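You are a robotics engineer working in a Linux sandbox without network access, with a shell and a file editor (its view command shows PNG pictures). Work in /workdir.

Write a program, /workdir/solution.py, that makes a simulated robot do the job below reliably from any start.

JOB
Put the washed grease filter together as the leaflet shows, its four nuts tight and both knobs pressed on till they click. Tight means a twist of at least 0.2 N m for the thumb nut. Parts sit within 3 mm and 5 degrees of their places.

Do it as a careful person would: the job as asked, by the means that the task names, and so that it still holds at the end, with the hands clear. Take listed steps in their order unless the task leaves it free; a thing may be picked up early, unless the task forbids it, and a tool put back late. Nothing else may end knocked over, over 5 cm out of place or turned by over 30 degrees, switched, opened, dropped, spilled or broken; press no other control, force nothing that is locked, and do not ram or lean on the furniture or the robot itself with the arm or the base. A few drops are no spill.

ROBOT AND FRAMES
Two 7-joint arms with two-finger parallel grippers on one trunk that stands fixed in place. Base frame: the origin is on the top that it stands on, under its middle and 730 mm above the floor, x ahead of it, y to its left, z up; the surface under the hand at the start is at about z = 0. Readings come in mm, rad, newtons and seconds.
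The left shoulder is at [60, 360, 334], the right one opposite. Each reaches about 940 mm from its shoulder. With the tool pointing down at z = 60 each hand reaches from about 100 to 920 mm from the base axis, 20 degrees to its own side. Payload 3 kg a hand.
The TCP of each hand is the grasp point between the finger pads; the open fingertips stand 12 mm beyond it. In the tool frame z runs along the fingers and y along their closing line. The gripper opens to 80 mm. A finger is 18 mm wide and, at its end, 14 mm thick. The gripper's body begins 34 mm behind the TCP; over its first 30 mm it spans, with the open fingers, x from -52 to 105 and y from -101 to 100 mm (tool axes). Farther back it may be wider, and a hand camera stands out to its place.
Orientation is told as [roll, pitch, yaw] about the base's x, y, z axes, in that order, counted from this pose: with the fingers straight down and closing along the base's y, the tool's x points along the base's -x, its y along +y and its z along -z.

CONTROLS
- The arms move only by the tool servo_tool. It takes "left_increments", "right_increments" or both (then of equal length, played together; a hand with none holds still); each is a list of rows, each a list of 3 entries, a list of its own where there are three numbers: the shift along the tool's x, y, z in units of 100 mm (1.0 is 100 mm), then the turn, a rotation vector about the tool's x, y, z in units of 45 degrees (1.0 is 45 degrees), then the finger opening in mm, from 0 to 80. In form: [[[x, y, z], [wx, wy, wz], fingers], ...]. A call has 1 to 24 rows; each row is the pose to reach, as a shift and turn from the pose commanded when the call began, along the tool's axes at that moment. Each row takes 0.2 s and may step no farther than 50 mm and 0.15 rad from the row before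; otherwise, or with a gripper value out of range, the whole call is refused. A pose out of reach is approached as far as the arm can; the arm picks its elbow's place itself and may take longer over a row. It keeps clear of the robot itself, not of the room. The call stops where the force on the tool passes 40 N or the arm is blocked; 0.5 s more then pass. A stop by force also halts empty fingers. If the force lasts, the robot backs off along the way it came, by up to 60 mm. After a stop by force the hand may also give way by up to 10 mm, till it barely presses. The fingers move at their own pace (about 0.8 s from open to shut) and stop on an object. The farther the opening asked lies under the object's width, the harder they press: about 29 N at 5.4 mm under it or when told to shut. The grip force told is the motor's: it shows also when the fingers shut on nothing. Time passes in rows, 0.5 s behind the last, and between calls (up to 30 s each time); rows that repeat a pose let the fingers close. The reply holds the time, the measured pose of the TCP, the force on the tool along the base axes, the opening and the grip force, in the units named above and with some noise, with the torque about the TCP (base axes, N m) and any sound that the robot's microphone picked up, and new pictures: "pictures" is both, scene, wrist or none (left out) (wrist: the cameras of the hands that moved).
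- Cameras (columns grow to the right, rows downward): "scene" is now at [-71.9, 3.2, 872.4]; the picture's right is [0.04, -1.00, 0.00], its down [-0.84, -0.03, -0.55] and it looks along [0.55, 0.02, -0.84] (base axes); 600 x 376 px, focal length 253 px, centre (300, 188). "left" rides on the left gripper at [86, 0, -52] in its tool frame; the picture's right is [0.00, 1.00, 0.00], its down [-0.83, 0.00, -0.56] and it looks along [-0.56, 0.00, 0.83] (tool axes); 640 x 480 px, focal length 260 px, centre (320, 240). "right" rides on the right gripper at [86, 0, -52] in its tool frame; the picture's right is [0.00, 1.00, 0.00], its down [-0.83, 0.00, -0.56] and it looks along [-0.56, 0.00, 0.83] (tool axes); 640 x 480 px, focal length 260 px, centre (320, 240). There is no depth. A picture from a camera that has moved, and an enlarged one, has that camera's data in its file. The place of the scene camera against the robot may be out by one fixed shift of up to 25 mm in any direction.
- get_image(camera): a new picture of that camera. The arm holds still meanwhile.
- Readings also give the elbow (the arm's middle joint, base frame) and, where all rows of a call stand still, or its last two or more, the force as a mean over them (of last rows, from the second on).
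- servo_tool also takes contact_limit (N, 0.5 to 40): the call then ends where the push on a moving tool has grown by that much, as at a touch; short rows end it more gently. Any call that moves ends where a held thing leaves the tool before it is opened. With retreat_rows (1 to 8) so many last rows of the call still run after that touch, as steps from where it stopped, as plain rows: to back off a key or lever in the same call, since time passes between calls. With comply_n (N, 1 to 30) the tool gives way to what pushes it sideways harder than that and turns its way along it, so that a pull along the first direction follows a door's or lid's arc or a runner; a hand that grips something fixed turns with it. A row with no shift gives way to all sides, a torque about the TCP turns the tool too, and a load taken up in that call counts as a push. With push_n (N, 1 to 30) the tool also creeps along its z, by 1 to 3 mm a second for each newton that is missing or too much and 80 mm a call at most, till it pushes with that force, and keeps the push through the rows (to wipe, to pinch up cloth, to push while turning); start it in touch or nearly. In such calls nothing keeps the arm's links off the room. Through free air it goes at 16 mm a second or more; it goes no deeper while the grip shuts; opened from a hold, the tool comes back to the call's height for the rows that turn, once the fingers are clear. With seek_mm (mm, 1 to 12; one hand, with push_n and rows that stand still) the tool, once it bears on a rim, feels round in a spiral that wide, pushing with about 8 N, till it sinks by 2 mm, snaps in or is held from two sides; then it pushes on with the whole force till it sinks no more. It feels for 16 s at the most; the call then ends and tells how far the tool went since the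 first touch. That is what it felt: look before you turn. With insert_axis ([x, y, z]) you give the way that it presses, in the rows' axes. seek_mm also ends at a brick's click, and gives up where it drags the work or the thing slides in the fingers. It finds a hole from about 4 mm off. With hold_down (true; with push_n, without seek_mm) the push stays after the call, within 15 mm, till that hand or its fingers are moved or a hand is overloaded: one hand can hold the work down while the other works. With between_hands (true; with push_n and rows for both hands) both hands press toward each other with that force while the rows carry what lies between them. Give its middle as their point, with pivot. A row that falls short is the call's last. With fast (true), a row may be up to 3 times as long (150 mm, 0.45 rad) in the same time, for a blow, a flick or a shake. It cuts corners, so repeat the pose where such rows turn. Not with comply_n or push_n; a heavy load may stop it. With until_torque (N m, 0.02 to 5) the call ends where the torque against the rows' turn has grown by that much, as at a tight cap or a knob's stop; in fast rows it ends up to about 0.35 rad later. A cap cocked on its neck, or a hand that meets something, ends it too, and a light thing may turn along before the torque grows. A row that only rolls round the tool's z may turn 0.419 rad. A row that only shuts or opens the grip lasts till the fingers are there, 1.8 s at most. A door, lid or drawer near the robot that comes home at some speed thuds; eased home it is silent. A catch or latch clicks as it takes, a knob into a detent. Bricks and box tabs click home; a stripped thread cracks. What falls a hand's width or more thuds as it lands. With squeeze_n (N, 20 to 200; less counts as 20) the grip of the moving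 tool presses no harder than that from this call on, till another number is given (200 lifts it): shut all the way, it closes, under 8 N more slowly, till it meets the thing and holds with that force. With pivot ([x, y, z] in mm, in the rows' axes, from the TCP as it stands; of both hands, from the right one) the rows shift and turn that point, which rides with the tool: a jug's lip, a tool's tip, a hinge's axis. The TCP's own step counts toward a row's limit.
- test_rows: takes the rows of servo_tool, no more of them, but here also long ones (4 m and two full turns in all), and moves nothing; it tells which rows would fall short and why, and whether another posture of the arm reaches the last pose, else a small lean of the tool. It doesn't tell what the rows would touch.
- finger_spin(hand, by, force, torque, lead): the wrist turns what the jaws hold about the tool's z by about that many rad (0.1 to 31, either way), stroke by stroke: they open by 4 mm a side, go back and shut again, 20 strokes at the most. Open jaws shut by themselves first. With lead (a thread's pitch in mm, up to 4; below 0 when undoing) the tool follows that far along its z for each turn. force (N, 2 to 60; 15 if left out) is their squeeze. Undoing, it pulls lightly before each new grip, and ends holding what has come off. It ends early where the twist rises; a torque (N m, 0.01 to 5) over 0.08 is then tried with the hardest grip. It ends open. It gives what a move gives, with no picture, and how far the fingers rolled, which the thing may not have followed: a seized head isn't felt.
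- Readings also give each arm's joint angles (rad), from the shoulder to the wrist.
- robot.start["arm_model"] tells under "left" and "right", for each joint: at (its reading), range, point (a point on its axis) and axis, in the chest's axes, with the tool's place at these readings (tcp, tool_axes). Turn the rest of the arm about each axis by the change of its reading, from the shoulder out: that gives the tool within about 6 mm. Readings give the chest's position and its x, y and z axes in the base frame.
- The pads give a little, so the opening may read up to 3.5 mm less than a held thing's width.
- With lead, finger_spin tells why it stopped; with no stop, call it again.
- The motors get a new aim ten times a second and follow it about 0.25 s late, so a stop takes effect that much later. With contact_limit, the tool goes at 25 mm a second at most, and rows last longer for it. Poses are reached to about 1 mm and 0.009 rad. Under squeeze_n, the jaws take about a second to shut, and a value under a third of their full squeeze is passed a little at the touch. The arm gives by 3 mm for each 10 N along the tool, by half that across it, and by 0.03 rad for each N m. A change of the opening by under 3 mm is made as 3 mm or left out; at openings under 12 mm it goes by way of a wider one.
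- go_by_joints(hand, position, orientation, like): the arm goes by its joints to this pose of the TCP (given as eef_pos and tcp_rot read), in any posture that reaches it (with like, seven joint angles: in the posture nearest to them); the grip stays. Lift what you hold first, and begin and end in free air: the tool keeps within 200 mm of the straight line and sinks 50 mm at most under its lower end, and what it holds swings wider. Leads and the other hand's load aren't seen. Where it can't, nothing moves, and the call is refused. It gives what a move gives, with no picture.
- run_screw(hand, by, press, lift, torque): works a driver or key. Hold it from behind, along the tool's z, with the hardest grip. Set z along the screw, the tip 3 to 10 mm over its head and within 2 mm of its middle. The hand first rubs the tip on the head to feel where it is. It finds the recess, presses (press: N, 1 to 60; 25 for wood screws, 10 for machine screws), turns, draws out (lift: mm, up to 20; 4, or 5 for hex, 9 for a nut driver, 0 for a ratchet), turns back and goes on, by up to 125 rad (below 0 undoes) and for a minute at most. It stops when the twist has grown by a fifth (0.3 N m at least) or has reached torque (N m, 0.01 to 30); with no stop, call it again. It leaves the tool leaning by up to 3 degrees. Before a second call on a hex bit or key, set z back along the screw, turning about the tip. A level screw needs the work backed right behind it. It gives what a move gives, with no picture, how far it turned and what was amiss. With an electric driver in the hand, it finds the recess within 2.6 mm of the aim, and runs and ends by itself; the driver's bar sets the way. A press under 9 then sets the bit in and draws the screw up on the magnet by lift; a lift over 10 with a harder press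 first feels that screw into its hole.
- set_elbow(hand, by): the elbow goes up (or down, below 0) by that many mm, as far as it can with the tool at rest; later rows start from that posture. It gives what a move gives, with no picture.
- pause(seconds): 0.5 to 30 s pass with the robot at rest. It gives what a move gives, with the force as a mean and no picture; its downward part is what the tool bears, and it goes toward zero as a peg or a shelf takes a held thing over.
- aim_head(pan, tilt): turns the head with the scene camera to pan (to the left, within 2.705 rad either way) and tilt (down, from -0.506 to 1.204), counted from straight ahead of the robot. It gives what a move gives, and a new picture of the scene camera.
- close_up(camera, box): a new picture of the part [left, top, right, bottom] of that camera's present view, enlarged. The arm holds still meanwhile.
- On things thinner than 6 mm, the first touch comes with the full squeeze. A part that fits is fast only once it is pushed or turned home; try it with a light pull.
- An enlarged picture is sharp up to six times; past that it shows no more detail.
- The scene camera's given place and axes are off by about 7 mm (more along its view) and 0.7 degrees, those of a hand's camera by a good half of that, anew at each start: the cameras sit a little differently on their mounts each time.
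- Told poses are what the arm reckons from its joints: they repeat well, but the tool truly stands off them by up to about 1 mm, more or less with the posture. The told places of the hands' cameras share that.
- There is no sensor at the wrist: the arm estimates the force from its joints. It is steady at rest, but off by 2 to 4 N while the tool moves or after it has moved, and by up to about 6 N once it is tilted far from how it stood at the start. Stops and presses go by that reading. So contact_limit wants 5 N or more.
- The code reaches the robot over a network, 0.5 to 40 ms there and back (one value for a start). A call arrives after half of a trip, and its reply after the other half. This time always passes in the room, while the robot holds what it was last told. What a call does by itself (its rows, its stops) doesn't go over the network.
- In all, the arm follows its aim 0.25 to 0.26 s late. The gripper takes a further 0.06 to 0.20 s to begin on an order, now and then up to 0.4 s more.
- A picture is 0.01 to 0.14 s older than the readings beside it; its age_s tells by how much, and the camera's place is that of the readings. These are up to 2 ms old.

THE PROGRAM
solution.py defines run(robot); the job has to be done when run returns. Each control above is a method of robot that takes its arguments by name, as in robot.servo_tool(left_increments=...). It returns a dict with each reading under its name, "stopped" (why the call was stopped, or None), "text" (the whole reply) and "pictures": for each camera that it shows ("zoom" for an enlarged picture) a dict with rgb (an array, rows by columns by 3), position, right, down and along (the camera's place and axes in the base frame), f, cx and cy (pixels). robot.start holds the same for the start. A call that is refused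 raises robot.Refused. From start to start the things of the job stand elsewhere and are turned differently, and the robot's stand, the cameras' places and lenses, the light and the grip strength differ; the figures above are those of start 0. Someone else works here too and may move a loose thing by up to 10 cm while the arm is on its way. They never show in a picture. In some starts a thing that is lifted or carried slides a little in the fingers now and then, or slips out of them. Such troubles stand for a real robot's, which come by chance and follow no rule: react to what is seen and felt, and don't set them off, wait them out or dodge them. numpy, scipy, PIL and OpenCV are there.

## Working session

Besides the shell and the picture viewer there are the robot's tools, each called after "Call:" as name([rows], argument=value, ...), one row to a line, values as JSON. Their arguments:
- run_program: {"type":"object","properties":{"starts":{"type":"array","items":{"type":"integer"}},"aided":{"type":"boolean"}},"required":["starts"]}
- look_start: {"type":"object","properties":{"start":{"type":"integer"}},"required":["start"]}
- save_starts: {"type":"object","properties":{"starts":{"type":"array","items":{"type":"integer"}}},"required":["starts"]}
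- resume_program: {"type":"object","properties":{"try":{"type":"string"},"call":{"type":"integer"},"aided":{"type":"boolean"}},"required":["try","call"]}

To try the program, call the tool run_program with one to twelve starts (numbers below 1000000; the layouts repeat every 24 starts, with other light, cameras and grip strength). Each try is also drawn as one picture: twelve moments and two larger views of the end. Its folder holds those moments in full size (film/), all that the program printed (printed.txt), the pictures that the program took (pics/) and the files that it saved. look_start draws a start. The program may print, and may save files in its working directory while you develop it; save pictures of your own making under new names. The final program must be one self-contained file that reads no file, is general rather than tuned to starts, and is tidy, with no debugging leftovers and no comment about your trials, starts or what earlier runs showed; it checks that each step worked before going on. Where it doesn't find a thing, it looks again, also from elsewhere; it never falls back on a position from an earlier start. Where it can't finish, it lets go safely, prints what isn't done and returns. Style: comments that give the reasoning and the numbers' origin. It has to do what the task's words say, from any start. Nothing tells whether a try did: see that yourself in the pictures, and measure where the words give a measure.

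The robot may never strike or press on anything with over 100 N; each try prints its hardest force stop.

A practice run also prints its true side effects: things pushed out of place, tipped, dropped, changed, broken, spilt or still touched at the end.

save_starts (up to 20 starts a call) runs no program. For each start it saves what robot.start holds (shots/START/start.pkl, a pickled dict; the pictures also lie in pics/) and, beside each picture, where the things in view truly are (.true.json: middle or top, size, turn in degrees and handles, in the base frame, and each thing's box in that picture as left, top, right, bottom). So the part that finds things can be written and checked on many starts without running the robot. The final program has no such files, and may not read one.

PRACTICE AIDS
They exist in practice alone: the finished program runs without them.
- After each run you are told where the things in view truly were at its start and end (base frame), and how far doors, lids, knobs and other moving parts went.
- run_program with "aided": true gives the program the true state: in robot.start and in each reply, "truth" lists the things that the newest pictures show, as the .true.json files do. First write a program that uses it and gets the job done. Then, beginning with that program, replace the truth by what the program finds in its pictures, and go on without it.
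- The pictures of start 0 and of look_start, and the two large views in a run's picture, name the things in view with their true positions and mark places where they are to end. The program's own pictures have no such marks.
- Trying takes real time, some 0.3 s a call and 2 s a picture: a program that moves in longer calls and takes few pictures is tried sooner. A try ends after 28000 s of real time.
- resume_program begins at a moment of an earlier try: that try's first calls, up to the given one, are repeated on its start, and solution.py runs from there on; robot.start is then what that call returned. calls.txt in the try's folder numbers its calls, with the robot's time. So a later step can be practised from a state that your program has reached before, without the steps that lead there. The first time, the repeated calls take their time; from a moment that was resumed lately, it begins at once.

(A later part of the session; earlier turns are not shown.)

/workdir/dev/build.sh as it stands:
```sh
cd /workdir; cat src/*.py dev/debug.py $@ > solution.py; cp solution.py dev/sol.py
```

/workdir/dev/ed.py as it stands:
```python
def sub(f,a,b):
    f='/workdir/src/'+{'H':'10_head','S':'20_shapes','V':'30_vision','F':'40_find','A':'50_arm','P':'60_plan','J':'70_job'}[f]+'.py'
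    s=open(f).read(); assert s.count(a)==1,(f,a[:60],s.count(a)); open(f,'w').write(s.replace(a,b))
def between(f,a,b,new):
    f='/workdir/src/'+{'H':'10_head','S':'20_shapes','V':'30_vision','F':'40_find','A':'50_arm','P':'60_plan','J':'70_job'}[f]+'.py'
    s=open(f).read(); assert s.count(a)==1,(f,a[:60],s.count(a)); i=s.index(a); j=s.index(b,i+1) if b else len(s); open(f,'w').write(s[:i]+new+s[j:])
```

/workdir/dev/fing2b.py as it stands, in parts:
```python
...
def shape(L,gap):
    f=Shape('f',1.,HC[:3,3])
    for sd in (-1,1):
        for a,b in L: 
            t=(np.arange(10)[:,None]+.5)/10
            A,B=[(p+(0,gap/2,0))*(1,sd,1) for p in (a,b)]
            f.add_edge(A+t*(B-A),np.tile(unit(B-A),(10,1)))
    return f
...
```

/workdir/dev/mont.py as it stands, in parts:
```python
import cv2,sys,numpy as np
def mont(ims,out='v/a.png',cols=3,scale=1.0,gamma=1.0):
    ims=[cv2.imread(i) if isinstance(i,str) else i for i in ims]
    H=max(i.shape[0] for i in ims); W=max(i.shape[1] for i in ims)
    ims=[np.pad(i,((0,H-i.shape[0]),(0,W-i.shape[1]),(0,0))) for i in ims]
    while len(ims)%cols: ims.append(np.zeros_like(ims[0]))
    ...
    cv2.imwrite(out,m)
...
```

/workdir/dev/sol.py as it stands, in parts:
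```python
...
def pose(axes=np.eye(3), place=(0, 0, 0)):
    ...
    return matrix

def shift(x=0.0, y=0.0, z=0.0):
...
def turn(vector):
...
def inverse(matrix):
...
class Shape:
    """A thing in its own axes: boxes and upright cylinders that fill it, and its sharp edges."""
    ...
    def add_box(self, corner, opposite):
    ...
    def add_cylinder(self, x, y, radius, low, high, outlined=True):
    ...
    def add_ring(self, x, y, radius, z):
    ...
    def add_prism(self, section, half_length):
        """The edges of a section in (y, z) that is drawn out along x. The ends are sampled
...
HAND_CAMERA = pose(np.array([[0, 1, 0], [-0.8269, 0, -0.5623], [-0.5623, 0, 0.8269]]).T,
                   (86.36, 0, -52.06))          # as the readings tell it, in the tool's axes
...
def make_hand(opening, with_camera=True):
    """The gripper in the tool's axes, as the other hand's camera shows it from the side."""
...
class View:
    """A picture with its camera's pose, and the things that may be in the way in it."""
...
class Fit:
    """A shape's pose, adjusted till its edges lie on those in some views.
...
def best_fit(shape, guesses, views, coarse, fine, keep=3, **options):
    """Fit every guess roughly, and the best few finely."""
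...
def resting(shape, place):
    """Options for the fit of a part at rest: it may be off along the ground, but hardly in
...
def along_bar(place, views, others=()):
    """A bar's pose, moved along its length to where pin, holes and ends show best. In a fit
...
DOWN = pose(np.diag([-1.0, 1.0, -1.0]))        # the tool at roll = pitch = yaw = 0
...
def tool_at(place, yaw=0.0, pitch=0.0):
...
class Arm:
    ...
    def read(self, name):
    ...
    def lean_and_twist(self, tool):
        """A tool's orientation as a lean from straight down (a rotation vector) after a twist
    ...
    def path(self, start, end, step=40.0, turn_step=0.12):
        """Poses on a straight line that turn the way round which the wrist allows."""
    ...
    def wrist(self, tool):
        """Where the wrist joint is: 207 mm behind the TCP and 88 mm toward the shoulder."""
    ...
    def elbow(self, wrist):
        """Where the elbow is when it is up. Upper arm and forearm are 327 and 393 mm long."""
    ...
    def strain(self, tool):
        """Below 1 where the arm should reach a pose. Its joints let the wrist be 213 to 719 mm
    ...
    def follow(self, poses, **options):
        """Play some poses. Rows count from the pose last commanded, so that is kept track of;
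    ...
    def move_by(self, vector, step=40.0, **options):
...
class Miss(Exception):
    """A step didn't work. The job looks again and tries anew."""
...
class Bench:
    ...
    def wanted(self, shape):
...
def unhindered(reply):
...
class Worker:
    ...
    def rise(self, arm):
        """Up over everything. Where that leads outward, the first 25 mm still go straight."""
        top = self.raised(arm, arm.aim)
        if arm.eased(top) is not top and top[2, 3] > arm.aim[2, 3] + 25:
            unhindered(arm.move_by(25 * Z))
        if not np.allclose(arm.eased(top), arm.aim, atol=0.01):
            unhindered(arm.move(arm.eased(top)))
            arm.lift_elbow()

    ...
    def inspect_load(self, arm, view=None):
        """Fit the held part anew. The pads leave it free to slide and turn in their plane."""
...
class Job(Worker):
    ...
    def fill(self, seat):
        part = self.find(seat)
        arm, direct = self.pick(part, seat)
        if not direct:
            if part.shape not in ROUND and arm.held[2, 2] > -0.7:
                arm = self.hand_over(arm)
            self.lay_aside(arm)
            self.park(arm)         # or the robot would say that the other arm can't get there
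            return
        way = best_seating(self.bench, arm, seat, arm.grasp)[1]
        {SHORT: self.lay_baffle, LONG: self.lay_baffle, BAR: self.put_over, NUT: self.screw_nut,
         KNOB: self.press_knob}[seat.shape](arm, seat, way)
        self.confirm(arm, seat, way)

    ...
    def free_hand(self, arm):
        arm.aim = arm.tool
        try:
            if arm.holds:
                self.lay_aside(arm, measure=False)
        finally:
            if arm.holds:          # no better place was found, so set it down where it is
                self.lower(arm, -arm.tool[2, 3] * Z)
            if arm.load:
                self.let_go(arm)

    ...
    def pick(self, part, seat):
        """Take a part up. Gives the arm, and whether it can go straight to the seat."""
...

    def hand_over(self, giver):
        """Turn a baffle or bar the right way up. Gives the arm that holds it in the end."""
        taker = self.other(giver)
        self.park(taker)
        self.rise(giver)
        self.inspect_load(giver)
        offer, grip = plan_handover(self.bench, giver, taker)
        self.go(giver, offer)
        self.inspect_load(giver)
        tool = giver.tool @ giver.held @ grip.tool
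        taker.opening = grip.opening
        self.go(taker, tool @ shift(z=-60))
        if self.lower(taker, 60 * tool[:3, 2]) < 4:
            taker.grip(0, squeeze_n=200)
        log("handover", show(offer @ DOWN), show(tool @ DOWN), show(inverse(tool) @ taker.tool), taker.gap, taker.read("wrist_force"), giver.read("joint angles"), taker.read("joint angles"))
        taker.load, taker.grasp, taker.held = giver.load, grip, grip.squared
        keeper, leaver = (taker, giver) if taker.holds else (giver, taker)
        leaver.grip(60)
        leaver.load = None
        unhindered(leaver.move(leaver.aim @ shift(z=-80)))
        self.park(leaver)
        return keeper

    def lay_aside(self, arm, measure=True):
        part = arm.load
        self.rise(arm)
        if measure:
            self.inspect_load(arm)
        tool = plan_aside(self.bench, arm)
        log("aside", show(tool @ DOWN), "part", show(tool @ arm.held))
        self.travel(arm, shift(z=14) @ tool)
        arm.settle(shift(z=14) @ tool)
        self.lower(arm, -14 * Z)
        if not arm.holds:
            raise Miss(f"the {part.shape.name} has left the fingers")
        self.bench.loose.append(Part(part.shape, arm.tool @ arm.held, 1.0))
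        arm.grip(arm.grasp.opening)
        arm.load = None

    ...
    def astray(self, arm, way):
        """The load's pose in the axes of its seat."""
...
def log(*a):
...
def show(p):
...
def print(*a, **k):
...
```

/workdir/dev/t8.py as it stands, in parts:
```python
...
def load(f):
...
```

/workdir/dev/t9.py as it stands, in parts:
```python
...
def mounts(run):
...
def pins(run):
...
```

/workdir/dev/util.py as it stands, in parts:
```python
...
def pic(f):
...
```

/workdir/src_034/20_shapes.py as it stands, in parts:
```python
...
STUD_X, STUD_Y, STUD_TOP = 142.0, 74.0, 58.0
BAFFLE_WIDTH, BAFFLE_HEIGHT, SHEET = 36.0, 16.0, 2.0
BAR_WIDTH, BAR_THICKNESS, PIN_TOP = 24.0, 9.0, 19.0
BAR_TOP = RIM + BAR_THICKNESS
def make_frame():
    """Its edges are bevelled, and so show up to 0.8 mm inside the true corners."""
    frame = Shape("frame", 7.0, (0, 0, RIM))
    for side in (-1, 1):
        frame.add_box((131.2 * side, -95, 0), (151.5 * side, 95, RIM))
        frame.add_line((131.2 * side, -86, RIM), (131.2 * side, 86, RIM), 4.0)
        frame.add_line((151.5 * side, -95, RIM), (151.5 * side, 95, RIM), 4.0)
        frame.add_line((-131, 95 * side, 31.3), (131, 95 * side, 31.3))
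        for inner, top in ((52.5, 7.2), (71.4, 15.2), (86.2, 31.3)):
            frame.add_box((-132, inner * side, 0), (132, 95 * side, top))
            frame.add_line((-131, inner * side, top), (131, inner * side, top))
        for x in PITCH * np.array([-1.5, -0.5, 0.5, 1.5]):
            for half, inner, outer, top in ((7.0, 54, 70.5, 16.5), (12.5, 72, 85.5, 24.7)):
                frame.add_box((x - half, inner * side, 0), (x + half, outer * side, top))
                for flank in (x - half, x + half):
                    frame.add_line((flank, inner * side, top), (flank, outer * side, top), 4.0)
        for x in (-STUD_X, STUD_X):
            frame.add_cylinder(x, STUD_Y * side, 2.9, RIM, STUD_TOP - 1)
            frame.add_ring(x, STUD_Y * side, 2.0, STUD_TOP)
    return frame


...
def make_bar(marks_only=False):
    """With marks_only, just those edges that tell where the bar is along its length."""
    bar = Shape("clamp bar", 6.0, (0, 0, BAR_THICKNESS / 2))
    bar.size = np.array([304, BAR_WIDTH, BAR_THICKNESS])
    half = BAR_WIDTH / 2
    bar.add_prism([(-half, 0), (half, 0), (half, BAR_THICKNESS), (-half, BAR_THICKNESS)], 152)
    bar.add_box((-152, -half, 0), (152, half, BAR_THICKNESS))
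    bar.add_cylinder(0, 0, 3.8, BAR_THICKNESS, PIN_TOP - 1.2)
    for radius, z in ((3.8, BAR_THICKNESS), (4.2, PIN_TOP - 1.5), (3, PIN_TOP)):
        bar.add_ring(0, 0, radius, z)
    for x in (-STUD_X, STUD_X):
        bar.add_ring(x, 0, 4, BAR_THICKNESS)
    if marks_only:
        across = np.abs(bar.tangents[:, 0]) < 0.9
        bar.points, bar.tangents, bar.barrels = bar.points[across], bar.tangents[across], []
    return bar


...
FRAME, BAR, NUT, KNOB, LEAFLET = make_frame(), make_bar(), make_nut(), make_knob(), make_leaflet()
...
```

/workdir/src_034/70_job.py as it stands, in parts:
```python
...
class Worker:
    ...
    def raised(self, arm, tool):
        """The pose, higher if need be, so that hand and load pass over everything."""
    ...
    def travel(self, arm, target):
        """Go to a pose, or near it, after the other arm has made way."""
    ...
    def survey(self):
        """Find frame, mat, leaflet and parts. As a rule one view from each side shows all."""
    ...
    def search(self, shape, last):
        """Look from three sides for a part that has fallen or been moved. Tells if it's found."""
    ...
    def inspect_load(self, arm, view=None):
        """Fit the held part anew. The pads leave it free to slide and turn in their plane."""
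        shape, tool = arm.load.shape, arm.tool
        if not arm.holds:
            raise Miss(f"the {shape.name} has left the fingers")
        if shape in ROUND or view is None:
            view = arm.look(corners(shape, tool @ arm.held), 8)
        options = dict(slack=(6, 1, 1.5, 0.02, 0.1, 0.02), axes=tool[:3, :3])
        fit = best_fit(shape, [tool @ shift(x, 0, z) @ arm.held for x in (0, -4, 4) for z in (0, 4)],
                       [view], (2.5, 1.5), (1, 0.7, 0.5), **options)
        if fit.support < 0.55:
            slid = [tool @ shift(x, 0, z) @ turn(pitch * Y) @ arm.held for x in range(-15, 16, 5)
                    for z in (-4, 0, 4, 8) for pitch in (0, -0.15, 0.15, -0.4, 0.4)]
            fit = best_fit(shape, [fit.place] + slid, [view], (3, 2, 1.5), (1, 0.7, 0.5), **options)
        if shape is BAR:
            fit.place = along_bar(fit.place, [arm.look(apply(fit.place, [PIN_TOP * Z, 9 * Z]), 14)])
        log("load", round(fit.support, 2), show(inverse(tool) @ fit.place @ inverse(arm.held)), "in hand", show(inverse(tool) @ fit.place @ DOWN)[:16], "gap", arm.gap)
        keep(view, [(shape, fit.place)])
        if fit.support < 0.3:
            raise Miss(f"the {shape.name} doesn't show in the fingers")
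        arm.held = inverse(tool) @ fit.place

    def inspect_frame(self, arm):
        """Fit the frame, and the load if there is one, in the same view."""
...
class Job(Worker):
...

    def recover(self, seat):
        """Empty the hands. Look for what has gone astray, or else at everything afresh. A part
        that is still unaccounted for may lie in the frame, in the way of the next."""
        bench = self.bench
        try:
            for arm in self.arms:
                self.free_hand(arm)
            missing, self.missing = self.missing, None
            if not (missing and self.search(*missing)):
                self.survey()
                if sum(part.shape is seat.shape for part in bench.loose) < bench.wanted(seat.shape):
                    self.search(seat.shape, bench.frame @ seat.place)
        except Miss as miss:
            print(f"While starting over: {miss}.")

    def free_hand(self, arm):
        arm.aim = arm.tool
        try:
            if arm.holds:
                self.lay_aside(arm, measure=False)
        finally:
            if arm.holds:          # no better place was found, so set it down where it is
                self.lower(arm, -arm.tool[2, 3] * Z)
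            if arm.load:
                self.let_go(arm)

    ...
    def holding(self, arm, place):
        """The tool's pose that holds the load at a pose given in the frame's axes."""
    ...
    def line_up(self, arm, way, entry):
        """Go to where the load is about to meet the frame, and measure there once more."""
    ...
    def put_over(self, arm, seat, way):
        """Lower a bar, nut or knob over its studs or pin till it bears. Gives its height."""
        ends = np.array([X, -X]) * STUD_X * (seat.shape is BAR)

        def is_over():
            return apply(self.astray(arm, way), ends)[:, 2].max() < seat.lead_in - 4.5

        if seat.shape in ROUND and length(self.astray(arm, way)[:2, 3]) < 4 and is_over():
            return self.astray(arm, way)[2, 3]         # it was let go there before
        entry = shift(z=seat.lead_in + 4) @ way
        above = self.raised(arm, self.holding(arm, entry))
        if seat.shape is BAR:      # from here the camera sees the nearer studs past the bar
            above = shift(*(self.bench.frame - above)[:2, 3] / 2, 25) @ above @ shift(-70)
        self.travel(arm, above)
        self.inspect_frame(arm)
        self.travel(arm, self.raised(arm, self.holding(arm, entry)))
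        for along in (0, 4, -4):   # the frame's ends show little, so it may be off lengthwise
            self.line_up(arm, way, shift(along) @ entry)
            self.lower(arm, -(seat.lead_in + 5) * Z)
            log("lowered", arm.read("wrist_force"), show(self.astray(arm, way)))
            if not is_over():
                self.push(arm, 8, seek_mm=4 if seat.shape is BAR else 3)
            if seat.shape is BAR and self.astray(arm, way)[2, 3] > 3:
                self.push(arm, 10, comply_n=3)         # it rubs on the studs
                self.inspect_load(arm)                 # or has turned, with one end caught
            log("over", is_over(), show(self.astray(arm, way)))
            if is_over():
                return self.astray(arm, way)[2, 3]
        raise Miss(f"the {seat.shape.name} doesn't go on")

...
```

```bash
cd /workdir; for s in 27 30 31 33 34; do echo == $s; sed 's/k[0-9]* //g' runs/035_start$s/log.txt | awk '/inspect clamp/{on=1} on{print} /confirm clamp/{n++} n==2{exit}' | cut -c6-110 | grep -v "^frame\|lowered\|push"; done
```

```text
== 27
inspect clamp bar 0.67 (638.0 -153.8 7.2|0.4 0.3 90.6) was (638.4 -151.8 7.5|0.5 0.2 90.7)
picleft True (0.0 0.0 14.5|0.0 0.0 180.0) 30.0
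inspect clamp bar 0.73 (638.1 -155.0 6.8|0.2 0.5 90.6) was (638.0 -153.8 7.2|0.4 0.3 90.6)
shut 23.8 26.0 (-0.4 0.5 -0.1|0.0 -0.1 -0.1)
load 0.69 (-0.4 0.1 -0.2|-0.2 0.1 0.1) in hand (-0.4 0.2 14.3|- gap 23.8
load 0.68 (-1.1 -0.2 1.1|-0.2 -0.4 -0.1) in hand (-1.7 0.0 15.3|- gap 23.8
over True (-4.4 0.3 -1.6|-0.0 2.5 -0.7)
confirm clamp bar 0.59 (-1.2 0.3 1.0|0.5 -0.1 -0.4) frame 0.64
inspect clamp bar 0.66 (694.2 -154.0 7.3|0.3 0.2 90.6) was (694.3 -151.2 7.6|0.6 0.2 90.7)
picleft True (16.0 0.0 16.5|22.4 -0.0 178.6) 38.0
inspect clamp bar 0.72 (694.2 -154.8 7.3|0.7 0.6 90.6) was (694.3 -154.0 7.3|0.2 0.3 90.5)
shut 23.8 26.5 (-0.6 0.0 0.6|0.2 -0.1 0.1)
load 0.56 (0.6 0.1 -0.7|-0.2 -0.1 -0.0) in hand (-10.9 0.2 19.2| gap 23.8
load 0.58 (-1.5 -0.1 0.7|-0.0 -0.0 0.0) in hand (-12.4 0.1 19.9| gap 23.8
over True (-7.2 0.4 -1.5|-0.3 -0.3 -0.0)
confirm clamp bar 0.55 (-2.4 0.4 0.8|-0.3 -0.4 0.1) frame 0.55
== 30
inspect clamp bar 0.73 (588.0 1.6 7.3|-0.5 -0.2 90.0) was (589.1 2.3 8.0|0.4 0.5 90.2)
picleft True (0.0 0.0 14.5|0.0 0.0 180.0) 30.0
inspect clamp bar 0.75 (588.4 0.9 6.7|-0.2 0.2 90.2) was (588.1 1.6 7.3|-0.5 -0.2 90.0)
shut 23.6 43.2 (0.4 0.1 -0.1|0.0 0.0 -0.2)
load 0.75 (0.4 0.2 -0.9|-0.3 0.6 0.1) in hand (0.6 0.3 13.6|-0 gap 23.6
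load 0.74 (-0.1 -0.3 -0.4|0.2 -0.1 0.1) in hand (0.5 -0.0 13.2|- gap 23.6
over True (-1.0 -0.0 0.6|0.2 0.2 -0.1)
confirm clamp bar 0.57 (1.1 -0.4 2.1|0.8 -0.3 -0.0) frame 0.64
inspect clamp bar 0.68 (644.4 1.7 7.4|-0.6 -0.4 90.2) was (645.1 2.6 8.0|0.5 0.6 90.3)
picleft True (0.0 0.0 16.5|0.0 0.0 180.0) 38.0
inspect clamp bar 0.75 (644.5 0.9 7.0|-0.5 -0.0 90.2) was (644.4 1.7 7.4|-0.6 -0.4 90.2)
shut 23.6 44.4 (-0.6 0.7 0.3|0.1 0.1 -0.2)
load 0.74 (0.9 -0.0 -1.0|-0.0 0.4 0.2) in hand (1.0 -0.0 15.5|- gap 23.6
load 0.66 (-0.1 0.0 -0.4|-0.0 -0.0 -0.0) in hand (0.9 0.0 15.1|-0 gap 23.6
over True (-3.0 0.5 -0.5|-0.3 -0.3 -0.3)
confirm clamp bar 0.57 (-0.3 -0.3 0.9|-1.0 -0.2 -0.2) frame 0.56
== 31
inspect clamp bar 0.71 (583.9 21.6 7.2|0.0 0.2 90.2) was (583.0 22.5 7.5|1.0 1.2 90.0)
picleft True (0.0 0.0 14.5|0.0 0.0 180.0) 30.0
inspect clamp bar 0.73 (583.8 20.5 6.9|-0.1 0.1 90.2) was (584.0 21.6 7.2|0.0 0.2 90.2)
shut 23.4 44.7 (0.9 -0.1 -0.9|-0.1 0.2 0.1)
load 0.73 (-0.9 0.1 0.3|0.1 0.1 0.0) in hand (-0.9 0.1 14.8|- gap 23.4
load 0.66 (-0.1 -0.1 -0.4|-0.2 -0.0 0.1) in hand (-1.0 0.1 14.5|- gap 23.4
over True (-1.9 -0.7 0.4|0.1 0.2 0.0)
confirm clamp bar 0.57 (-1.1 -0.5 0.9|0.6 -0.3 0.1) frame 0.57
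inspect clamp bar 0.69 (640.3 21.7 7.5|-0.5 -0.5 90.1) was (638.8 22.4 7.5|0.9 1.2 89.9)
picleft True (0.0 0.0 16.5|0.0 0.0 180.0) 38.0
inspect clamp bar 0.71 (639.7 20.4 6.9|-0.3 -0.1 90.1) was (640.3 21.7 7.5|-0.6 -0.5 90.1)
shut 23.4 44.9 (-0.4 0.1 -0.5|-0.1 0.0 0.0)
load 0.72 (0.1 -0.0 -0.1|0.1 0.2 -0.0) in hand (0.2 -0.1 16.4|0 gap 23.4
load 0.66 (0.1 -0.0 -0.1|0.2 -0.3 -0.1) in hand (0.2 -0.1 16.2|- gap 23.4
over True (-1.8 0.1 0.1|0.3 -4.7 0.2)
confirm clamp bar 0.58 (0.5 -0.2 1.8|-1.3 -0.4 0.1) frame 0.59
== 33
inspect clamp bar 0.68 (588.4 47.2 7.3|0.1 0.1 92.5) was (590.0 46.5 7.7|1.1 1.4 92.1)
picleft True (0.0 0.0 14.5|0.0 0.0 180.0) 30.0
inspect clamp bar 0.75 (588.6 45.5 7.0|-0.3 0.1 92.5) was (588.5 47.2 7.3|0.1 0.2 92.5)
shut 23.7 35.0 (-0.4 0.1 -0.1|-0.1 0.1 -0.2)
load 0.72 (-0.7 0.1 0.6|0.2 -0.3 0.1) in hand (-0.8 0.1 15.1|0 gap 23.7
load 0.7 (0.3 -0.3 -0.2|-0.3 0.1 0.1) in hand (-0.5 -0.2 14.9| gap 23.7
over True (-3.1 0.1 -0.7|-0.0 -1.0 -0.3)
confirm clamp bar 0.45 (-0.4 -0.1 0.9|0.3 -0.2 -0.3) frame 0.51
inspect clamp bar 0.69 (643.7 37.7 7.4|-0.5 -0.4 89.8) was (645.1 37.0 7.6|0.4 0.7 89.4)
picleft True (0.0 0.0 16.5|0.0 0.0 180.0) 38.0
inspect clamp bar 0.71 (643.2 36.9 6.7|-0.3 -0.2 89.8) was (643.7 37.7 7.4|-0.6 -0.4 89.8)
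shut 23.6 34.7 (0.1 0.4 -0.6|0.0 0.1 -0.0)
>> Trying again: stopped in row 2 (left hand): the held thing left the tool; the commanded pose is now th
elbow left 10.43 [ 0.6  1.  -0.5] [ 0.5  1.  -0.2] 3.45 (0.0 -0.2 -0.5|0.0 0.1 -0.1) None
fallen [(0.66, 253, 253, True, '(644 39 12)', 'roll 0'), (0.66, 253, 253, True, '(644 39 12)', 'roll 0'),
inspect clamp bar 0.68 (645.4 37.4 7.1|-0.3 -0.1 89.9) was (644.5 39.2 7.5|0.3 0.1 90.3)
picleft True (0.0 0.0 16.5|0.0 0.0 180.0) 38.0
inspect clamp bar 0.71 (644.1 36.3 6.9|-0.5 -0.2 90.2) was (645.3 37.4 7.1|-0.3 -0.1 89.9)
shut 23.6 35.0 (0.7 0.1 -0.3|0.0 -0.1 0.1)
load 0.65 (-0.3 -0.1 0.1|0.2 0.3 -0.1) in hand (-0.2 -0.1 16.6| gap 23.6
load 0.66 (-0.6 -0.1 0.4|0.1 -0.1 -0.0) in hand (-0.9 -0.3 17.0| gap 23.6
over True (-2.7 -1.1 -1.0|0.1 0.1 -0.0)
confirm clamp bar 0.49 (-1.8 -1.1 0.4|-0.0 -0.4 -0.1) frame 0.58
== 34
inspect clamp bar 0.68 (570.3 12.2 7.1|-0.3 -0.2 90.0) was (569.8 14.1 7.6|0.7 0.3 90.0)
picleft True (0.0 0.0 14.5|0.0 0.0 180.0) 30.0
inspect clamp bar 0.74 (570.2 10.9 6.3|-0.9 -0.8 90.1) was (570.3 12.2 7.1|-0.3 -0.2 90.0)
shut 23.8 42.1 (0.3 0.1 -0.0|0.1 0.2 -0.0)
load 0.67 (-1.2 0.1 -0.5|0.5 -0.5 -0.1) in hand (-1.3 0.0 14.0|- gap 23.8
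load 0.67 (0.4 0.0 -0.5|0.1 0.3 0.1) in hand (-0.8 0.0 13.5|0 gap 23.8
over True (-2.5 -0.1 -0.2|0.3 0.2 -0.1)
confirm clamp bar 0.53 (-3.0 -0.6 -0.2|0.3 -0.3 0.3) frame 0.55
inspect clamp bar 0.68 (626.5 11.6 7.2|-0.2 -0.1 90.0) was (626.2 14.0 7.4|0.5 0.2 90.1)
picleft True (0.0 0.0 16.5|0.0 0.0 180.0) 38.0
inspect clamp bar 0.74 (626.3 10.7 6.7|-0.6 -0.3 90.1) was (626.5 11.6 7.2|-0.2 -0.1 90.0)
shut 23.8 41.6 (-0.4 0.2 0.3|-0.1 -0.1 -0.1)
load 0.7 (-0.1 0.3 -1.1|0.2 0.3 0.1) in hand (-0.1 0.3 15.4|- gap 23.8
load 0.64 (-0.5 -0.2 0.6|-0.1 -0.2 -0.1) in hand (-0.6 0.1 16.0|- gap 23.8
over True (-4.5 -0.2 -1.9|-0.0 0.3 -0.2)
confirm clamp bar 0.55 (-1.6 -0.4 0.6|-1.1 -0.3 -0.1) frame 0.65
```

```bash
cd /workdir/dev; cat > t11.py <<'E'
from t9 import *
import sol
T={27:[(694,-153,90.6),(638,-153,90.6)],30:[(644,4,90),(588,3,90)],31:[(640,23,90),(584,23,90)],33:[(644,39,90),(589,48,92.5)],34:[(626,13,90),(570,13,90)],35:[(641,16,91),(585,15,91)]}
def mk(marks,drop,low,rings,r,top):
    bar = Shape("clamp bar", 6.0, (0, 0, 4.5)); bar.size = np.array([304, 24, 9])
    bar.add_prism([(-12, low), (12, low), (12, 9-drop), (-12, 9-drop)], 152)
    bar.add_box((-152, -12, low), (152, 12, 9-drop))
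    bar.add_cylinder(0, 0, r, 9, top)
    for radius, z in rings: bar.add_ring(0, 0, radius, z)
    for x in (-142,142): bar.add_ring(x, 0, 4, 9)
    if marks:
        across = np.abs(bar.tangents[:, 0]) < 0.9
        bar.points, bar.tangents, bar.barrels = bar.points[across], bar.tangents[across], []
    return bar
data=[]; held_views=[]
for s,bars in T.items():
    run=f'035_start{s}'; M=mounts(run)['left']
    for f in sorted(glob.glob(f'/workdir/runs/{run}/pics/*_zoom.json')):
        d=json.load(open(f))
        for x,y,yaw in bars:
            p=d['position']
            if abs(p[0]-x)<4 and abs(p[1]-y-86)<6 and 110<p[2]<180 and d['f']<500:
                v=View(pic(f[:-4]+'png'),M); v.screens=[(make_hand(38.,False),v.told@inverse(HAND_CAMERA))]
                data.append((v,shift(x,y,8)@turn(np.radians(yaw)*Z),p[2]))
    for a,b in pins(run)[:4]:
        va,vb=[View(pic(f),M) for f in (a,b)]; tool=va.told@inverse(HAND_CAMERA)
        for v in (va,vb): v.screens=[(make_hand(23.8,False),tool)]
        if abs(tool[2,2])>.99: held_views.append((va,vb,tool))
print(len(data),len(held_views))
old=((3.8,9),(4.2,17.5),(3,19)); new=((4,9),(4,18),(3,19))
for name,args in dict(old=(0,0,old,3.8,17.8),a=(1.2,0,old,3.8,17.8),b=(1.2,0,new,4,18),c=(1.5,0,new,4,18),d=(1.2,0,((3.9,9),(3.9,18),(2.9,19)),3.9,18)).items():
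    bar=mk(False,*args); sol.BAR_MARKS=mk(True,*args); out=[]
    for v,t,z in data:
        f=best_fit(bar,[t@shift(-1,0,-.5)],[v],(1.5,),(1.2,.8,.6),**resting(bar,t)); pl=along_bar(f.place,[v])
        out.append((z,*(pl-t)[:3,3],f.support))
    out=np.array(out); near=out[:,0]<140
    h=[]
    for va,vb,tool in held_views:
        held=inverse(tool_at((0,0,14.5),np.pi))
        fit=best_fit(bar,[tool@shift(x,0,z)@held for x in (0,-4,4) for z in (0,4)],[va],(2.5,1.5),(1,.7,.5),slack=(6,1,1.5,.02,.1,.02),axes=tool[:3,:3])
        pl=along_bar(fit.place,[vb]); h.append((*(inverse(tool)@pl)[:3,3],fit.support,Fit(sol.BAR_MARKS,pl,[vb],(.2,),slack=(1e-3,)*6).support))
    print(name,'near',out[near].mean(0),out[near].std(0)[2],'far',out[~near].mean(0),'held',np.mean(h,0),np.std(h,0)[[0,2]],flush=True)
E
python3 t11.py
```

```text
25 23
old near [119.91   0.24  -2.26  -0.94   0.71] 0.3589483118926613 far [169.72   0.32  -1.44  -1.08   0.68] held [-0.27 -0.04 15.05  0.66  0.38] [0.81 1.35]
a near [119.91   0.24  -1.9   -0.61   0.69] 0.35536353215116473 far [169.72   0.29  -1.36  -0.95   0.68] held [ 0.95 -0.08 14.17  0.66  0.38] [1.4  1.25]
b near [119.91   0.22  -1.79  -0.64   0.68] 0.36912584972953555 far [169.72   0.31  -1.26  -1.     0.66] held [ 0.99 -0.08 14.28  0.66  0.51] [1.01 1.25]
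c near [119.91   0.22  -1.68  -0.53   0.68] 0.34094602053966366 far [169.72   0.3   -1.19  -0.99   0.67] held [ 1.42 -0.07 14.04  0.66  0.51] [1.06 1.31]
d near [119.91   0.23  -1.77  -0.59   0.68] 0.3620679634276159 far [169.72   0.3   -1.17  -0.97   0.66] held [ 1.12 -0.08 14.2   0.67  0.46] [1.01 1.24]
```

```bash
cd /workdir/dev; python3 - <<'E'
s=open('t11.py').read()
s=s.replace("def mk(marks,drop,low,rings,r,top):","def mk(marks,drop,low,rings,r,top,h=12,t=9):").replace("[(-12, low), (12, low), (12, 9-drop), (-12, 9-drop)]","[(-h, low), (h, low), (h, t-drop), (-h, t-drop)]").replace("(-152, -12, low), (152, 12, 9-drop)","(-152, -h, low), (152, h, t-drop)").replace("r, 9, top)","r, t, top)").replace("(x, 0, 4, 9)","(x, 0, 4, t)")
a=s.index("for name,args in dict("); b=s.index(".items():",a)
s=s[:a]+"ten=((4,10),(4,19),(3,20))\nfor name,args in dict(e=(1,0,ten,4,19,12,10),f=(1,0,ten,4,19,11.8,10),g=(1,0,new,4,18,11.8,9),h=(0.5,0,new,4,18,11.7,9),i=(1.5,0,ten,4,19,11.8,10),j=(1,0,new,4,18,11.65,9))"+s[b:]
s=s.replace("t@shift(-1,0,-.5)","t@shift(-1,0,0)")
open('t11.py','w').write(s)
E
python3 t11.py
```

```text
25 23
e near [119.91   0.21  -0.93  -0.67   0.66] 0.41775222943060064 far [169.72   0.3   -0.44  -0.68   0.62] held [ 1.21 -0.04 15.2   0.66  0.51] [0.91 1.12]
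f near [119.91   0.2   -0.39  -0.15   0.67] 0.37322819467263524 far [169.72   0.31  -0.22  -0.31   0.67] held [ 2.55 -0.06 14.46  0.65  0.49] [1.06 1.23]
g near [119.91   0.21  -0.91   0.27   0.67] 0.3777289540097417 far [169.72   0.3   -0.63   0.02   0.68] held [ 2.   -0.07 13.72  0.65  0.51] [1.18 1.26]
h near [119.91   0.19  -0.75   0.45   0.68] 0.35329507358348305 far [169.72   0.3   -0.45   0.19   0.69] held [ 2.04 -0.07 13.71  0.65  0.51] [1.09 1.22]
i near [119.91   0.21  -0.17   0.07   0.67] 0.38439820128180885 far [169.72   0.3   -0.13  -0.1    0.67] held [ 3.13 -0.08 14.12  0.65  0.48] [0.98 1.22]
j near [119.91   0.19  -0.43   0.76   0.65] 0.4311218724084208 far [169.72   0.28  -0.25   0.56   0.67] held [ 2.88 -0.06 13.23  0.64  0.49] [1.41 1.31]
```

```bash
cd /workdir; cat dev/ed.py; cat > /tmp/e.py <<'E'
from ed import *
sub(S,"BAR_WIDTH, BAR_THICKNESS, PIN_TOP = 24.0, 9.0, 19.0","BAR_WIDTH, BAR_THICKNESS, PIN_TOP = 24.0, 9.5, 19.5")
between(S,"    half = BAR_WIDTH / 2\n","    for x in (-STUD_X, STUD_X):\n        bar.add_ring",'''    half, top = BAR_WIDTH / 2 - 0.2, BAR_THICKNESS - 1.5       # where its rounded edges show
    bar.add_prism([(-half, 0), (half, 0), (half, top), (-half, top)], 152)
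    bar.add_box((-152, -half, 0), (152, half, top))
    bar.add_cylinder(0, 0, 4, BAR_THICKNESS, PIN_TOP - 1)
    for radius, z in ((4, BAR_THICKNESS), (4, PIN_TOP - 1), (3, PIN_TOP)):
        bar.add_ring(0, 0, radius, z)
''')
sub(J,"[PIN_TOP * Z, 9 * Z]","[PIN_TOP * Z, BAR_THICKNESS * Z]")
between(J,"    def recover(self, seat):","    def free_hand(self, arm):",'''    def recover(self, seat):
        """Empty the hands. Look for what has gone astray, or else at everything afresh. A part
        that is still unaccounted for may lie in the frame, in the way of the next."""
        bench = self.bench
        for _ in range(2):
            try:
                for arm in self.arms:
                    self.free_hand(arm)
                if not (self.missing and self.search(*self.missing)):
                    self.survey()
                self.missing = None
                if sum(part.shape is seat.shape for part in bench.loose) < bench.wanted(seat.shape):
                    self.search(seat.shape, bench.frame @ seat.place)
                return
            except Miss as miss:
                print(f"While starting over: {miss}.")

''')
between(J,"        above = self.raised(arm, self.holding(arm, entry))\n        if seat.shape is BAR:","            self.line_up(arm, way, shift(along) @ entry)",'''        for along in (0, 4, -4):   # the frame's ends show little, so it may be off lengthwise
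            above = self.raised(arm, self.holding(arm, entry))
            if seat.shape is BAR:  # from here the camera sees the farther studs past the bar
                above = shift(*(self.bench.frame - above)[:2, 3] / 2, 25) @ above @ shift(-70)
            self.travel(arm, above)
            self.inspect_frame(arm)
            self.travel(arm, self.raised(arm, self.holding(arm, entry)))
''')
E
PYTHONPATH=dev python3 /tmp/e.py; grep -n "def make_bar" -A 22 src/20_shapes.py; grep -n "def put_over" -A 34 src/70_job.py
```

```text
def sub(f,a,b):
    f='/workdir/src/'+{'H':'10_head','S':'20_shapes','V':'30_vision','F':'40_find','A':'50_arm','P':'60_plan','J':'70_job'}[f]+'.py'
    s=open(f).read(); assert s.count(a)==1,(f,a[:60],s.count(a)); open(f,'w').write(s.replace(a,b))
def between(f,a,b,new):
    f='/workdir/src/'+{'H':'10_head','S':'20_shapes','V':'30_vision','F':'40_find','A':'50_arm','P':'60_plan','J':'70_job'}[f]+'.py'
    s=open(f).read(); assert s.count(a)==1,(f,a[:60],s.count(a)); i=s.index(a); j=s.index(b,i+1) if b else len(s); open(f,'w').write(s[:i]+new+s[j:])
143:def make_bar(marks_only=False):
144-    """With marks_only, just those edges that tell where the bar is along its length."""
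145-    bar = Shape("clamp bar", 6.0, (0, 0, BAR_THICKNESS / 2))
146-    bar.size = np.array([304, BAR_WIDTH, BAR_THICKNESS])
147-    half = BAR_WIDTH / 2
148-    bar.add_prism([(-half, 0), (half, 0), (half, BAR_THICKNESS), (-half, BAR_THICKNESS)], 152)
149-    bar.add_box((-152, -half, 0), (152, half, BAR_THICKNESS))
150-    bar.add_cylinder(0, 0, 3.8, BAR_THICKNESS, PIN_TOP - 1.2)
151-    for radius, z in ((3.8, BAR_THICKNESS), (4.2, PIN_TOP - 1.5), (3, PIN_TOP)):
152-        bar.add_ring(0, 0, radius, z)
153-    for x in (-STUD_X, STUD_X):
154-        bar.add_ring(x, 0, 4, BAR_THICKNESS)
155-    if marks_only:
156-        across = np.abs(bar.tangents[:, 0]) < 0.9
157-        bar.points, bar.tangents, bar.barrels = bar.points[across], bar.tangents[across], []
158-    return bar
159-
160-
161-def make_nut():
162-    nut = Shape("thumb nut", 1.5, (0, 0, 10.5))
163-    nut.size, nut.lean = np.array([25.0, 25.0, 16.0]), 0.8    # at rest on rim and collar
164-    nut.add_cylinder(0, 0, 7.5, 0, 5.6)
165-    nut.add_cylinder(0, 0, 12.4, 5, 16)
480:    def put_over(self, arm, seat, way):
481-        """Lower a bar, nut or knob over its studs or pin till it bears. Gives its height."""
482-        ends = np.array([X, -X]) * STUD_X * (seat.shape is BAR)
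483-
484-        def is_over():
485-            return apply(self.astray(arm, way), ends)[:, 2].max() < seat.lead_in - 4.5
486-
487-        if seat.shape in ROUND and length(self.astray(arm, way)[:2, 3]) < 4 and is_over():
488-            return self.astray(arm, way)[2, 3]         # it was let go there before
489-        entry = shift(z=seat.lead_in + 4) @ way
490-        above = self.raised(arm, self.holding(arm, entry))
491-        if seat.shape is BAR:      # from here the camera sees the nearer studs past the bar
492-            above = shift(*(self.bench.frame - above)[:2, 3] / 2, 25) @ above @ shift(-70)
493-        self.travel(arm, above)
494-        self.inspect_frame(arm)
495-        self.travel(arm, self.raised(arm, self.holding(arm, entry)))
496-        for along in (0, 4, -4):   # the frame's ends show little, so it may be off lengthwise
497-            self.line_up(arm, way, shift(along) @ entry)
498-            self.lower(arm, -(seat.lead_in + 5) * Z)
499-            log("lowered", arm.read("wrist_force"), show(self.astray(arm, way)))
500-            if not is_over():
501-                self.push(arm, 8, seek_mm=4 if seat.shape is BAR else 3)
502-            if seat.shape is BAR and self.astray(arm, way)[2, 3] > 3:
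503-                self.push(arm, 10, comply_n=3)         # it rubs on the studs
504-                self.inspect_load(arm)                 # or has turned, with one end caught
505-            log("over", is_over(), show(self.astray(arm, way)))
506-            if is_over():
507-                return self.astray(arm, way)[2, 3]
508-        raise Miss(f"the {seat.shape.name} doesn't go on")
509-
510-    def screw_nut(self, arm, seat, way):
511-        """The nut slips 10 mm over the stud, and then has some seven turns of thread to go."""
512-        height = self.put_over(arm, seat, way)
513-        # Pads that took the nut squarely tell its axis better than the camera does.
514-        axis = apply(arm.tool @ arm.held, NUT.size[2] * Z)Traceback (most recent call last):
  File "/tmp/e.py", line 2, in <module>
    sub(S,"BAR_WIDTH, BAR_THICKNESS, PIN_TOP = 24.0, 9.0, 19.0","BAR_WIDTH, BAR_THICKNESS, PIN_TOP = 24.0, 9.5, 19.5")
        ^
NameError: name 'S' is not defined
```

```bash
cd /workdir; sed -i 's/sub(S,/sub("S",/; s/between(S,/between("S",/; s/sub(J,/sub("J",/; s/between(J,/between("J",/' /tmp/e.py; cat >> /tmp/e.py <<'E'
sub("J","""                return self.astray(arm, way)[2, 3]
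        raise Miss(f"the {seat.shape.name} doesn't go on")""","""                return self.astray(arm, way)[2, 3]
            self.lift(arm)
        raise Miss(f"the {seat.shape.name} doesn't go on")""")
sub("J","""    def hand_over(self, giver):""",'''    def lift(self, arm):
        """Up with a load that may be caught on something. It then turns in the pads and hangs
        lower, so it is measured before it goes sideways."""
        self.rise(arm)
        try:
            self.inspect_load(arm)
        except Miss:
            if not arm.holds:
                raise

    def hand_over(self, giver):''')
sub("J","""        self.rise(giver)
        self.inspect_load(giver)
        offer""","""        offer""")
sub("J","""    def lay_aside(self, arm, measure=True):
        part = arm.load
        self.rise(arm)
        if measure:
            self.inspect_load(arm)
""","""    def lay_aside(self, arm):
        part = arm.load
""")
sub("J","""                self.lay_aside(arm, measure=False)""","""                self.lift(arm)
                self.lay_aside(arm)""")
sub("J","""        arm, direct = self.pick(part, seat)
        if not direct:""","""        arm, direct = self.pick(part, seat)
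        if part.fallen or not direct:
            self.lift(arm)
        if not direct:""")
sub("J","the first 25 mm still go straight","the first 30 mm still go straight")
sub("J","""arm.aim[2, 3] + 25:
            unhindered(arm.move_by(25 * Z))""","""arm.aim[2, 3] + 30:
            unhindered(arm.move_by(30 * Z))""")
E
PYTHONPATH=dev python3 /tmp/e.py; cat > dev/r11.py <<'E'
def run(robot):
    job = Job(robot); arm = job.left; arm.opening = 0.0
    def st(tag):
        log(tag, show(arm.tool @ DOWN), np.round(arm.read("joint angles"), 2), np.round(arm.read("elbow")), "want", np.round(arm.elbow(arm.wrist(arm.tool))), "strain", arm.strain(arm.tool), "lt", *[np.round(x, 2) for x in arm.lean_and_twist(arm.tool)])
    st("start")
    target = pose(Rotation.from_rotvec(np.radians([7.9, -29.3, 29.3])).as_matrix(), (488.2, 125.7, 24.6 + 65)) @ DOWN
    poses = arm.path(arm.aim, target)
    log(len(poses))
    for i in range(0, len(poses), 2):
        r = arm.follow(poses[i:i + 2]); st(i + 2)
        if r["stopped"]: log(r["stopped"]); break
    for pan, tilt in ((2.7, 0.9), (1.8, 0.9)):
        robot.aim_head(pan=pan, tilt=tilt)
E
sh dev/build.sh dev/r11.py
```

```text
(no output)
```

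Call:
resume_program(try="035_start27", call=422)

```text
start 27: the program ran to its end; ended at 570 s after 11 calls; force stops 0; side effects: filter nut2 is still touched; picture: runs/036_start27/film.png
truly, at the start (base frame, mm): filter frame middle [499.0, -154.0, 37.0], turned 90.0 degrees; short baffle middle [693.0, -411.0, 16.0], turned -180.0 degrees; short baffle middle [627.0, -411.0, 16.0], turned -180.0 degrees; short baffle middle [534.0, -573.0, 16.0], turned 1.0 degrees; short baffle middle [495.0, -412.0, 16.0], turned -180.0 degrees; short baffle middle [429.0, -413.0, 16.0], turned -180.0 degrees; long baffle middle [657.0, 119.0, 16.0], turned -180.0 degrees; long baffle middle [587.0, 119.0, 16.0], turned -180.0 degrees; long baffle middle [517.0, 118.0, 16.0], turned -180.0 degrees; long baffle middle [412.0, 127.0, 16.0], turned 173.0 degrees; clamp bar middle [694.0, -153.0, 18.0], turned 90.0 degrees; clamp bar middle [638.0, -153.0, 18.0], turned 90.0 degrees; lifting knob middle [670.0, -532.0, 20.0], turned 63.0 degrees; lifting knob middle [435.0, -575.0, 20.0], turned -126.0 degrees; thumb nut middle [707.0, 266.0, 16.0], turned -163.0 degrees; thumb nut middle [367.0, 280.0, 13.0], turned 4.0 degrees
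truly, at the end (base frame, mm): filter frame middle [499.0, -154.0, 37.0], turned 90.0 degrees; short baffle middle [499.0, -98.0, 24.0], turned -90.0 degrees; short baffle middle [500.0, -265.0, 24.0], turned -90.0 degrees; long baffle middle [499.0, -126.0, 32.0], turned 91.0 degrees; long baffle middle [498.0, -71.0, 32.0], turned -90.0 degrees; long baffle middle [500.0, -238.0, 32.0], turned -90.0 degrees; clamp bar middle [572.0, -154.0, 50.0], turned 90.0 degrees; clamp bar middle [425.0, -155.0, 50.0], turned 90.0 degrees; lifting knob middle [670.0, -532.0, 20.0], turned 63.0 degrees; lifting knob middle [435.0, -575.0, 20.0], turned -126.0 degrees; thumb nut middle [707.0, 266.0, 16.0], turned -163.0 degrees; thumb nut middle [502.0, 130.0, 85.0], turned -90.0 degrees; thumb nut middle [424.0, -13.0, 57.0], turned 52.0 degrees; blue prep board middle [559.0, -154.0, 4.0], turned 90.0 degrees
```

```bash
cd /workdir; cat runs/036_start27/log.txt; ls runs/036_start27/pics; python3 dev/mont.py 2 1.0 0.6 runs/036_start27/pics/*scene.png
```

```text
 733 start (650.5 116.5 96.6|-29.3 43.9 63.0) [ 0.27  0.74 -0.1   1.68  1.    1.22  0.75] [326. 294. 511.] want [334. 322. 508.] strain 0.87 lt [-0.8   0.33  0.  ] 2.35
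 733 17
 734 2 (631.8 117.5 96.1|-27.2 33.9 60.0) [ 0.35  0.64 -0.12  1.83  0.97  1.04  0.67] [303. 283. 538.] want [313. 314. 535.] strain 0.85 lt [-0.68  0.24  0.  ] 2.28
 736 4 (611.9 118.6 95.1|-24.6 24.0 56.7) [ 0.43  0.55 -0.14  1.96  0.93  0.85  0.62] [279. 273. 560.] want [292. 305. 558.] strain 0.82 lt [-0.55  0.15  0.  ] 2.22
 737 6 (592.4 119.3 94.7|-21.2 14.5 53.1) [ 0.51  0.48 -0.15  2.09  0.88  0.65  0.59] [256. 264. 577.] want [271. 297. 576.] strain 0.8 lt [-0.43  0.06  0.  ] 2.15
 739 8 (573.3 120.7 94.3|-17.4 5.6 49.2) [ 0.61  0.43 -0.17  2.21  0.8   0.47  0.61] [236. 255. 588.] want [253. 290. 589.] strain 0.79 lt [-0.31 -0.04  0.  ] 2.09
 740 10 (554.6 122.2 93.2|-12.7 -3.2 45.1) [ 0.74  0.39 -0.24  2.31  0.65  0.3   0.7 ] [218. 243. 595.] want [237. 282. 598.] strain 0.82 lt [-0.18 -0.13  0.  ] 2.02
 741 12 (535.0 123.5 91.8|-7.6 -11.2 40.6) [ 0.96  0.39 -0.41  2.41  0.44  0.17  0.87] [196. 224. 598.] want [224. 275. 604.] strain 0.84 lt [-0.05 -0.22  0.  ] 1.96
 742 14 (516.2 125.0 91.1|-1.7 -18.9 36.5) [ 1.3   0.44 -0.7   2.49  0.27  0.11  1.06] [162. 188. 592.] want [213. 266. 607.] strain 0.86 lt [ 0.07 -0.32  0.  ] 1.9
 744 16 (497.4 125.6 90.5|4.6 -25.7 31.5) [ 1.62  0.56 -0.94  2.54  0.2   0.1   1.16] [117. 148. 576.] want [203. 256. 609.] strain 0.87 lt [ 0.2 -0.4  0. ] 1.84
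 745 18 (495.8 126.3 89.9|5.3 -26.2 31.1) [ 1.64  0.58 -0.96  2.54  0.2   0.1   1.16] [112. 144. 573.] want [203. 255. 609.] strain 0.87 lt [ 0.21 -0.41  0.  ] 1.83
 745 stop1: the arm was blocked; th
476_scene.json
476_scene.png
477_scene.json
477_scene.png
```

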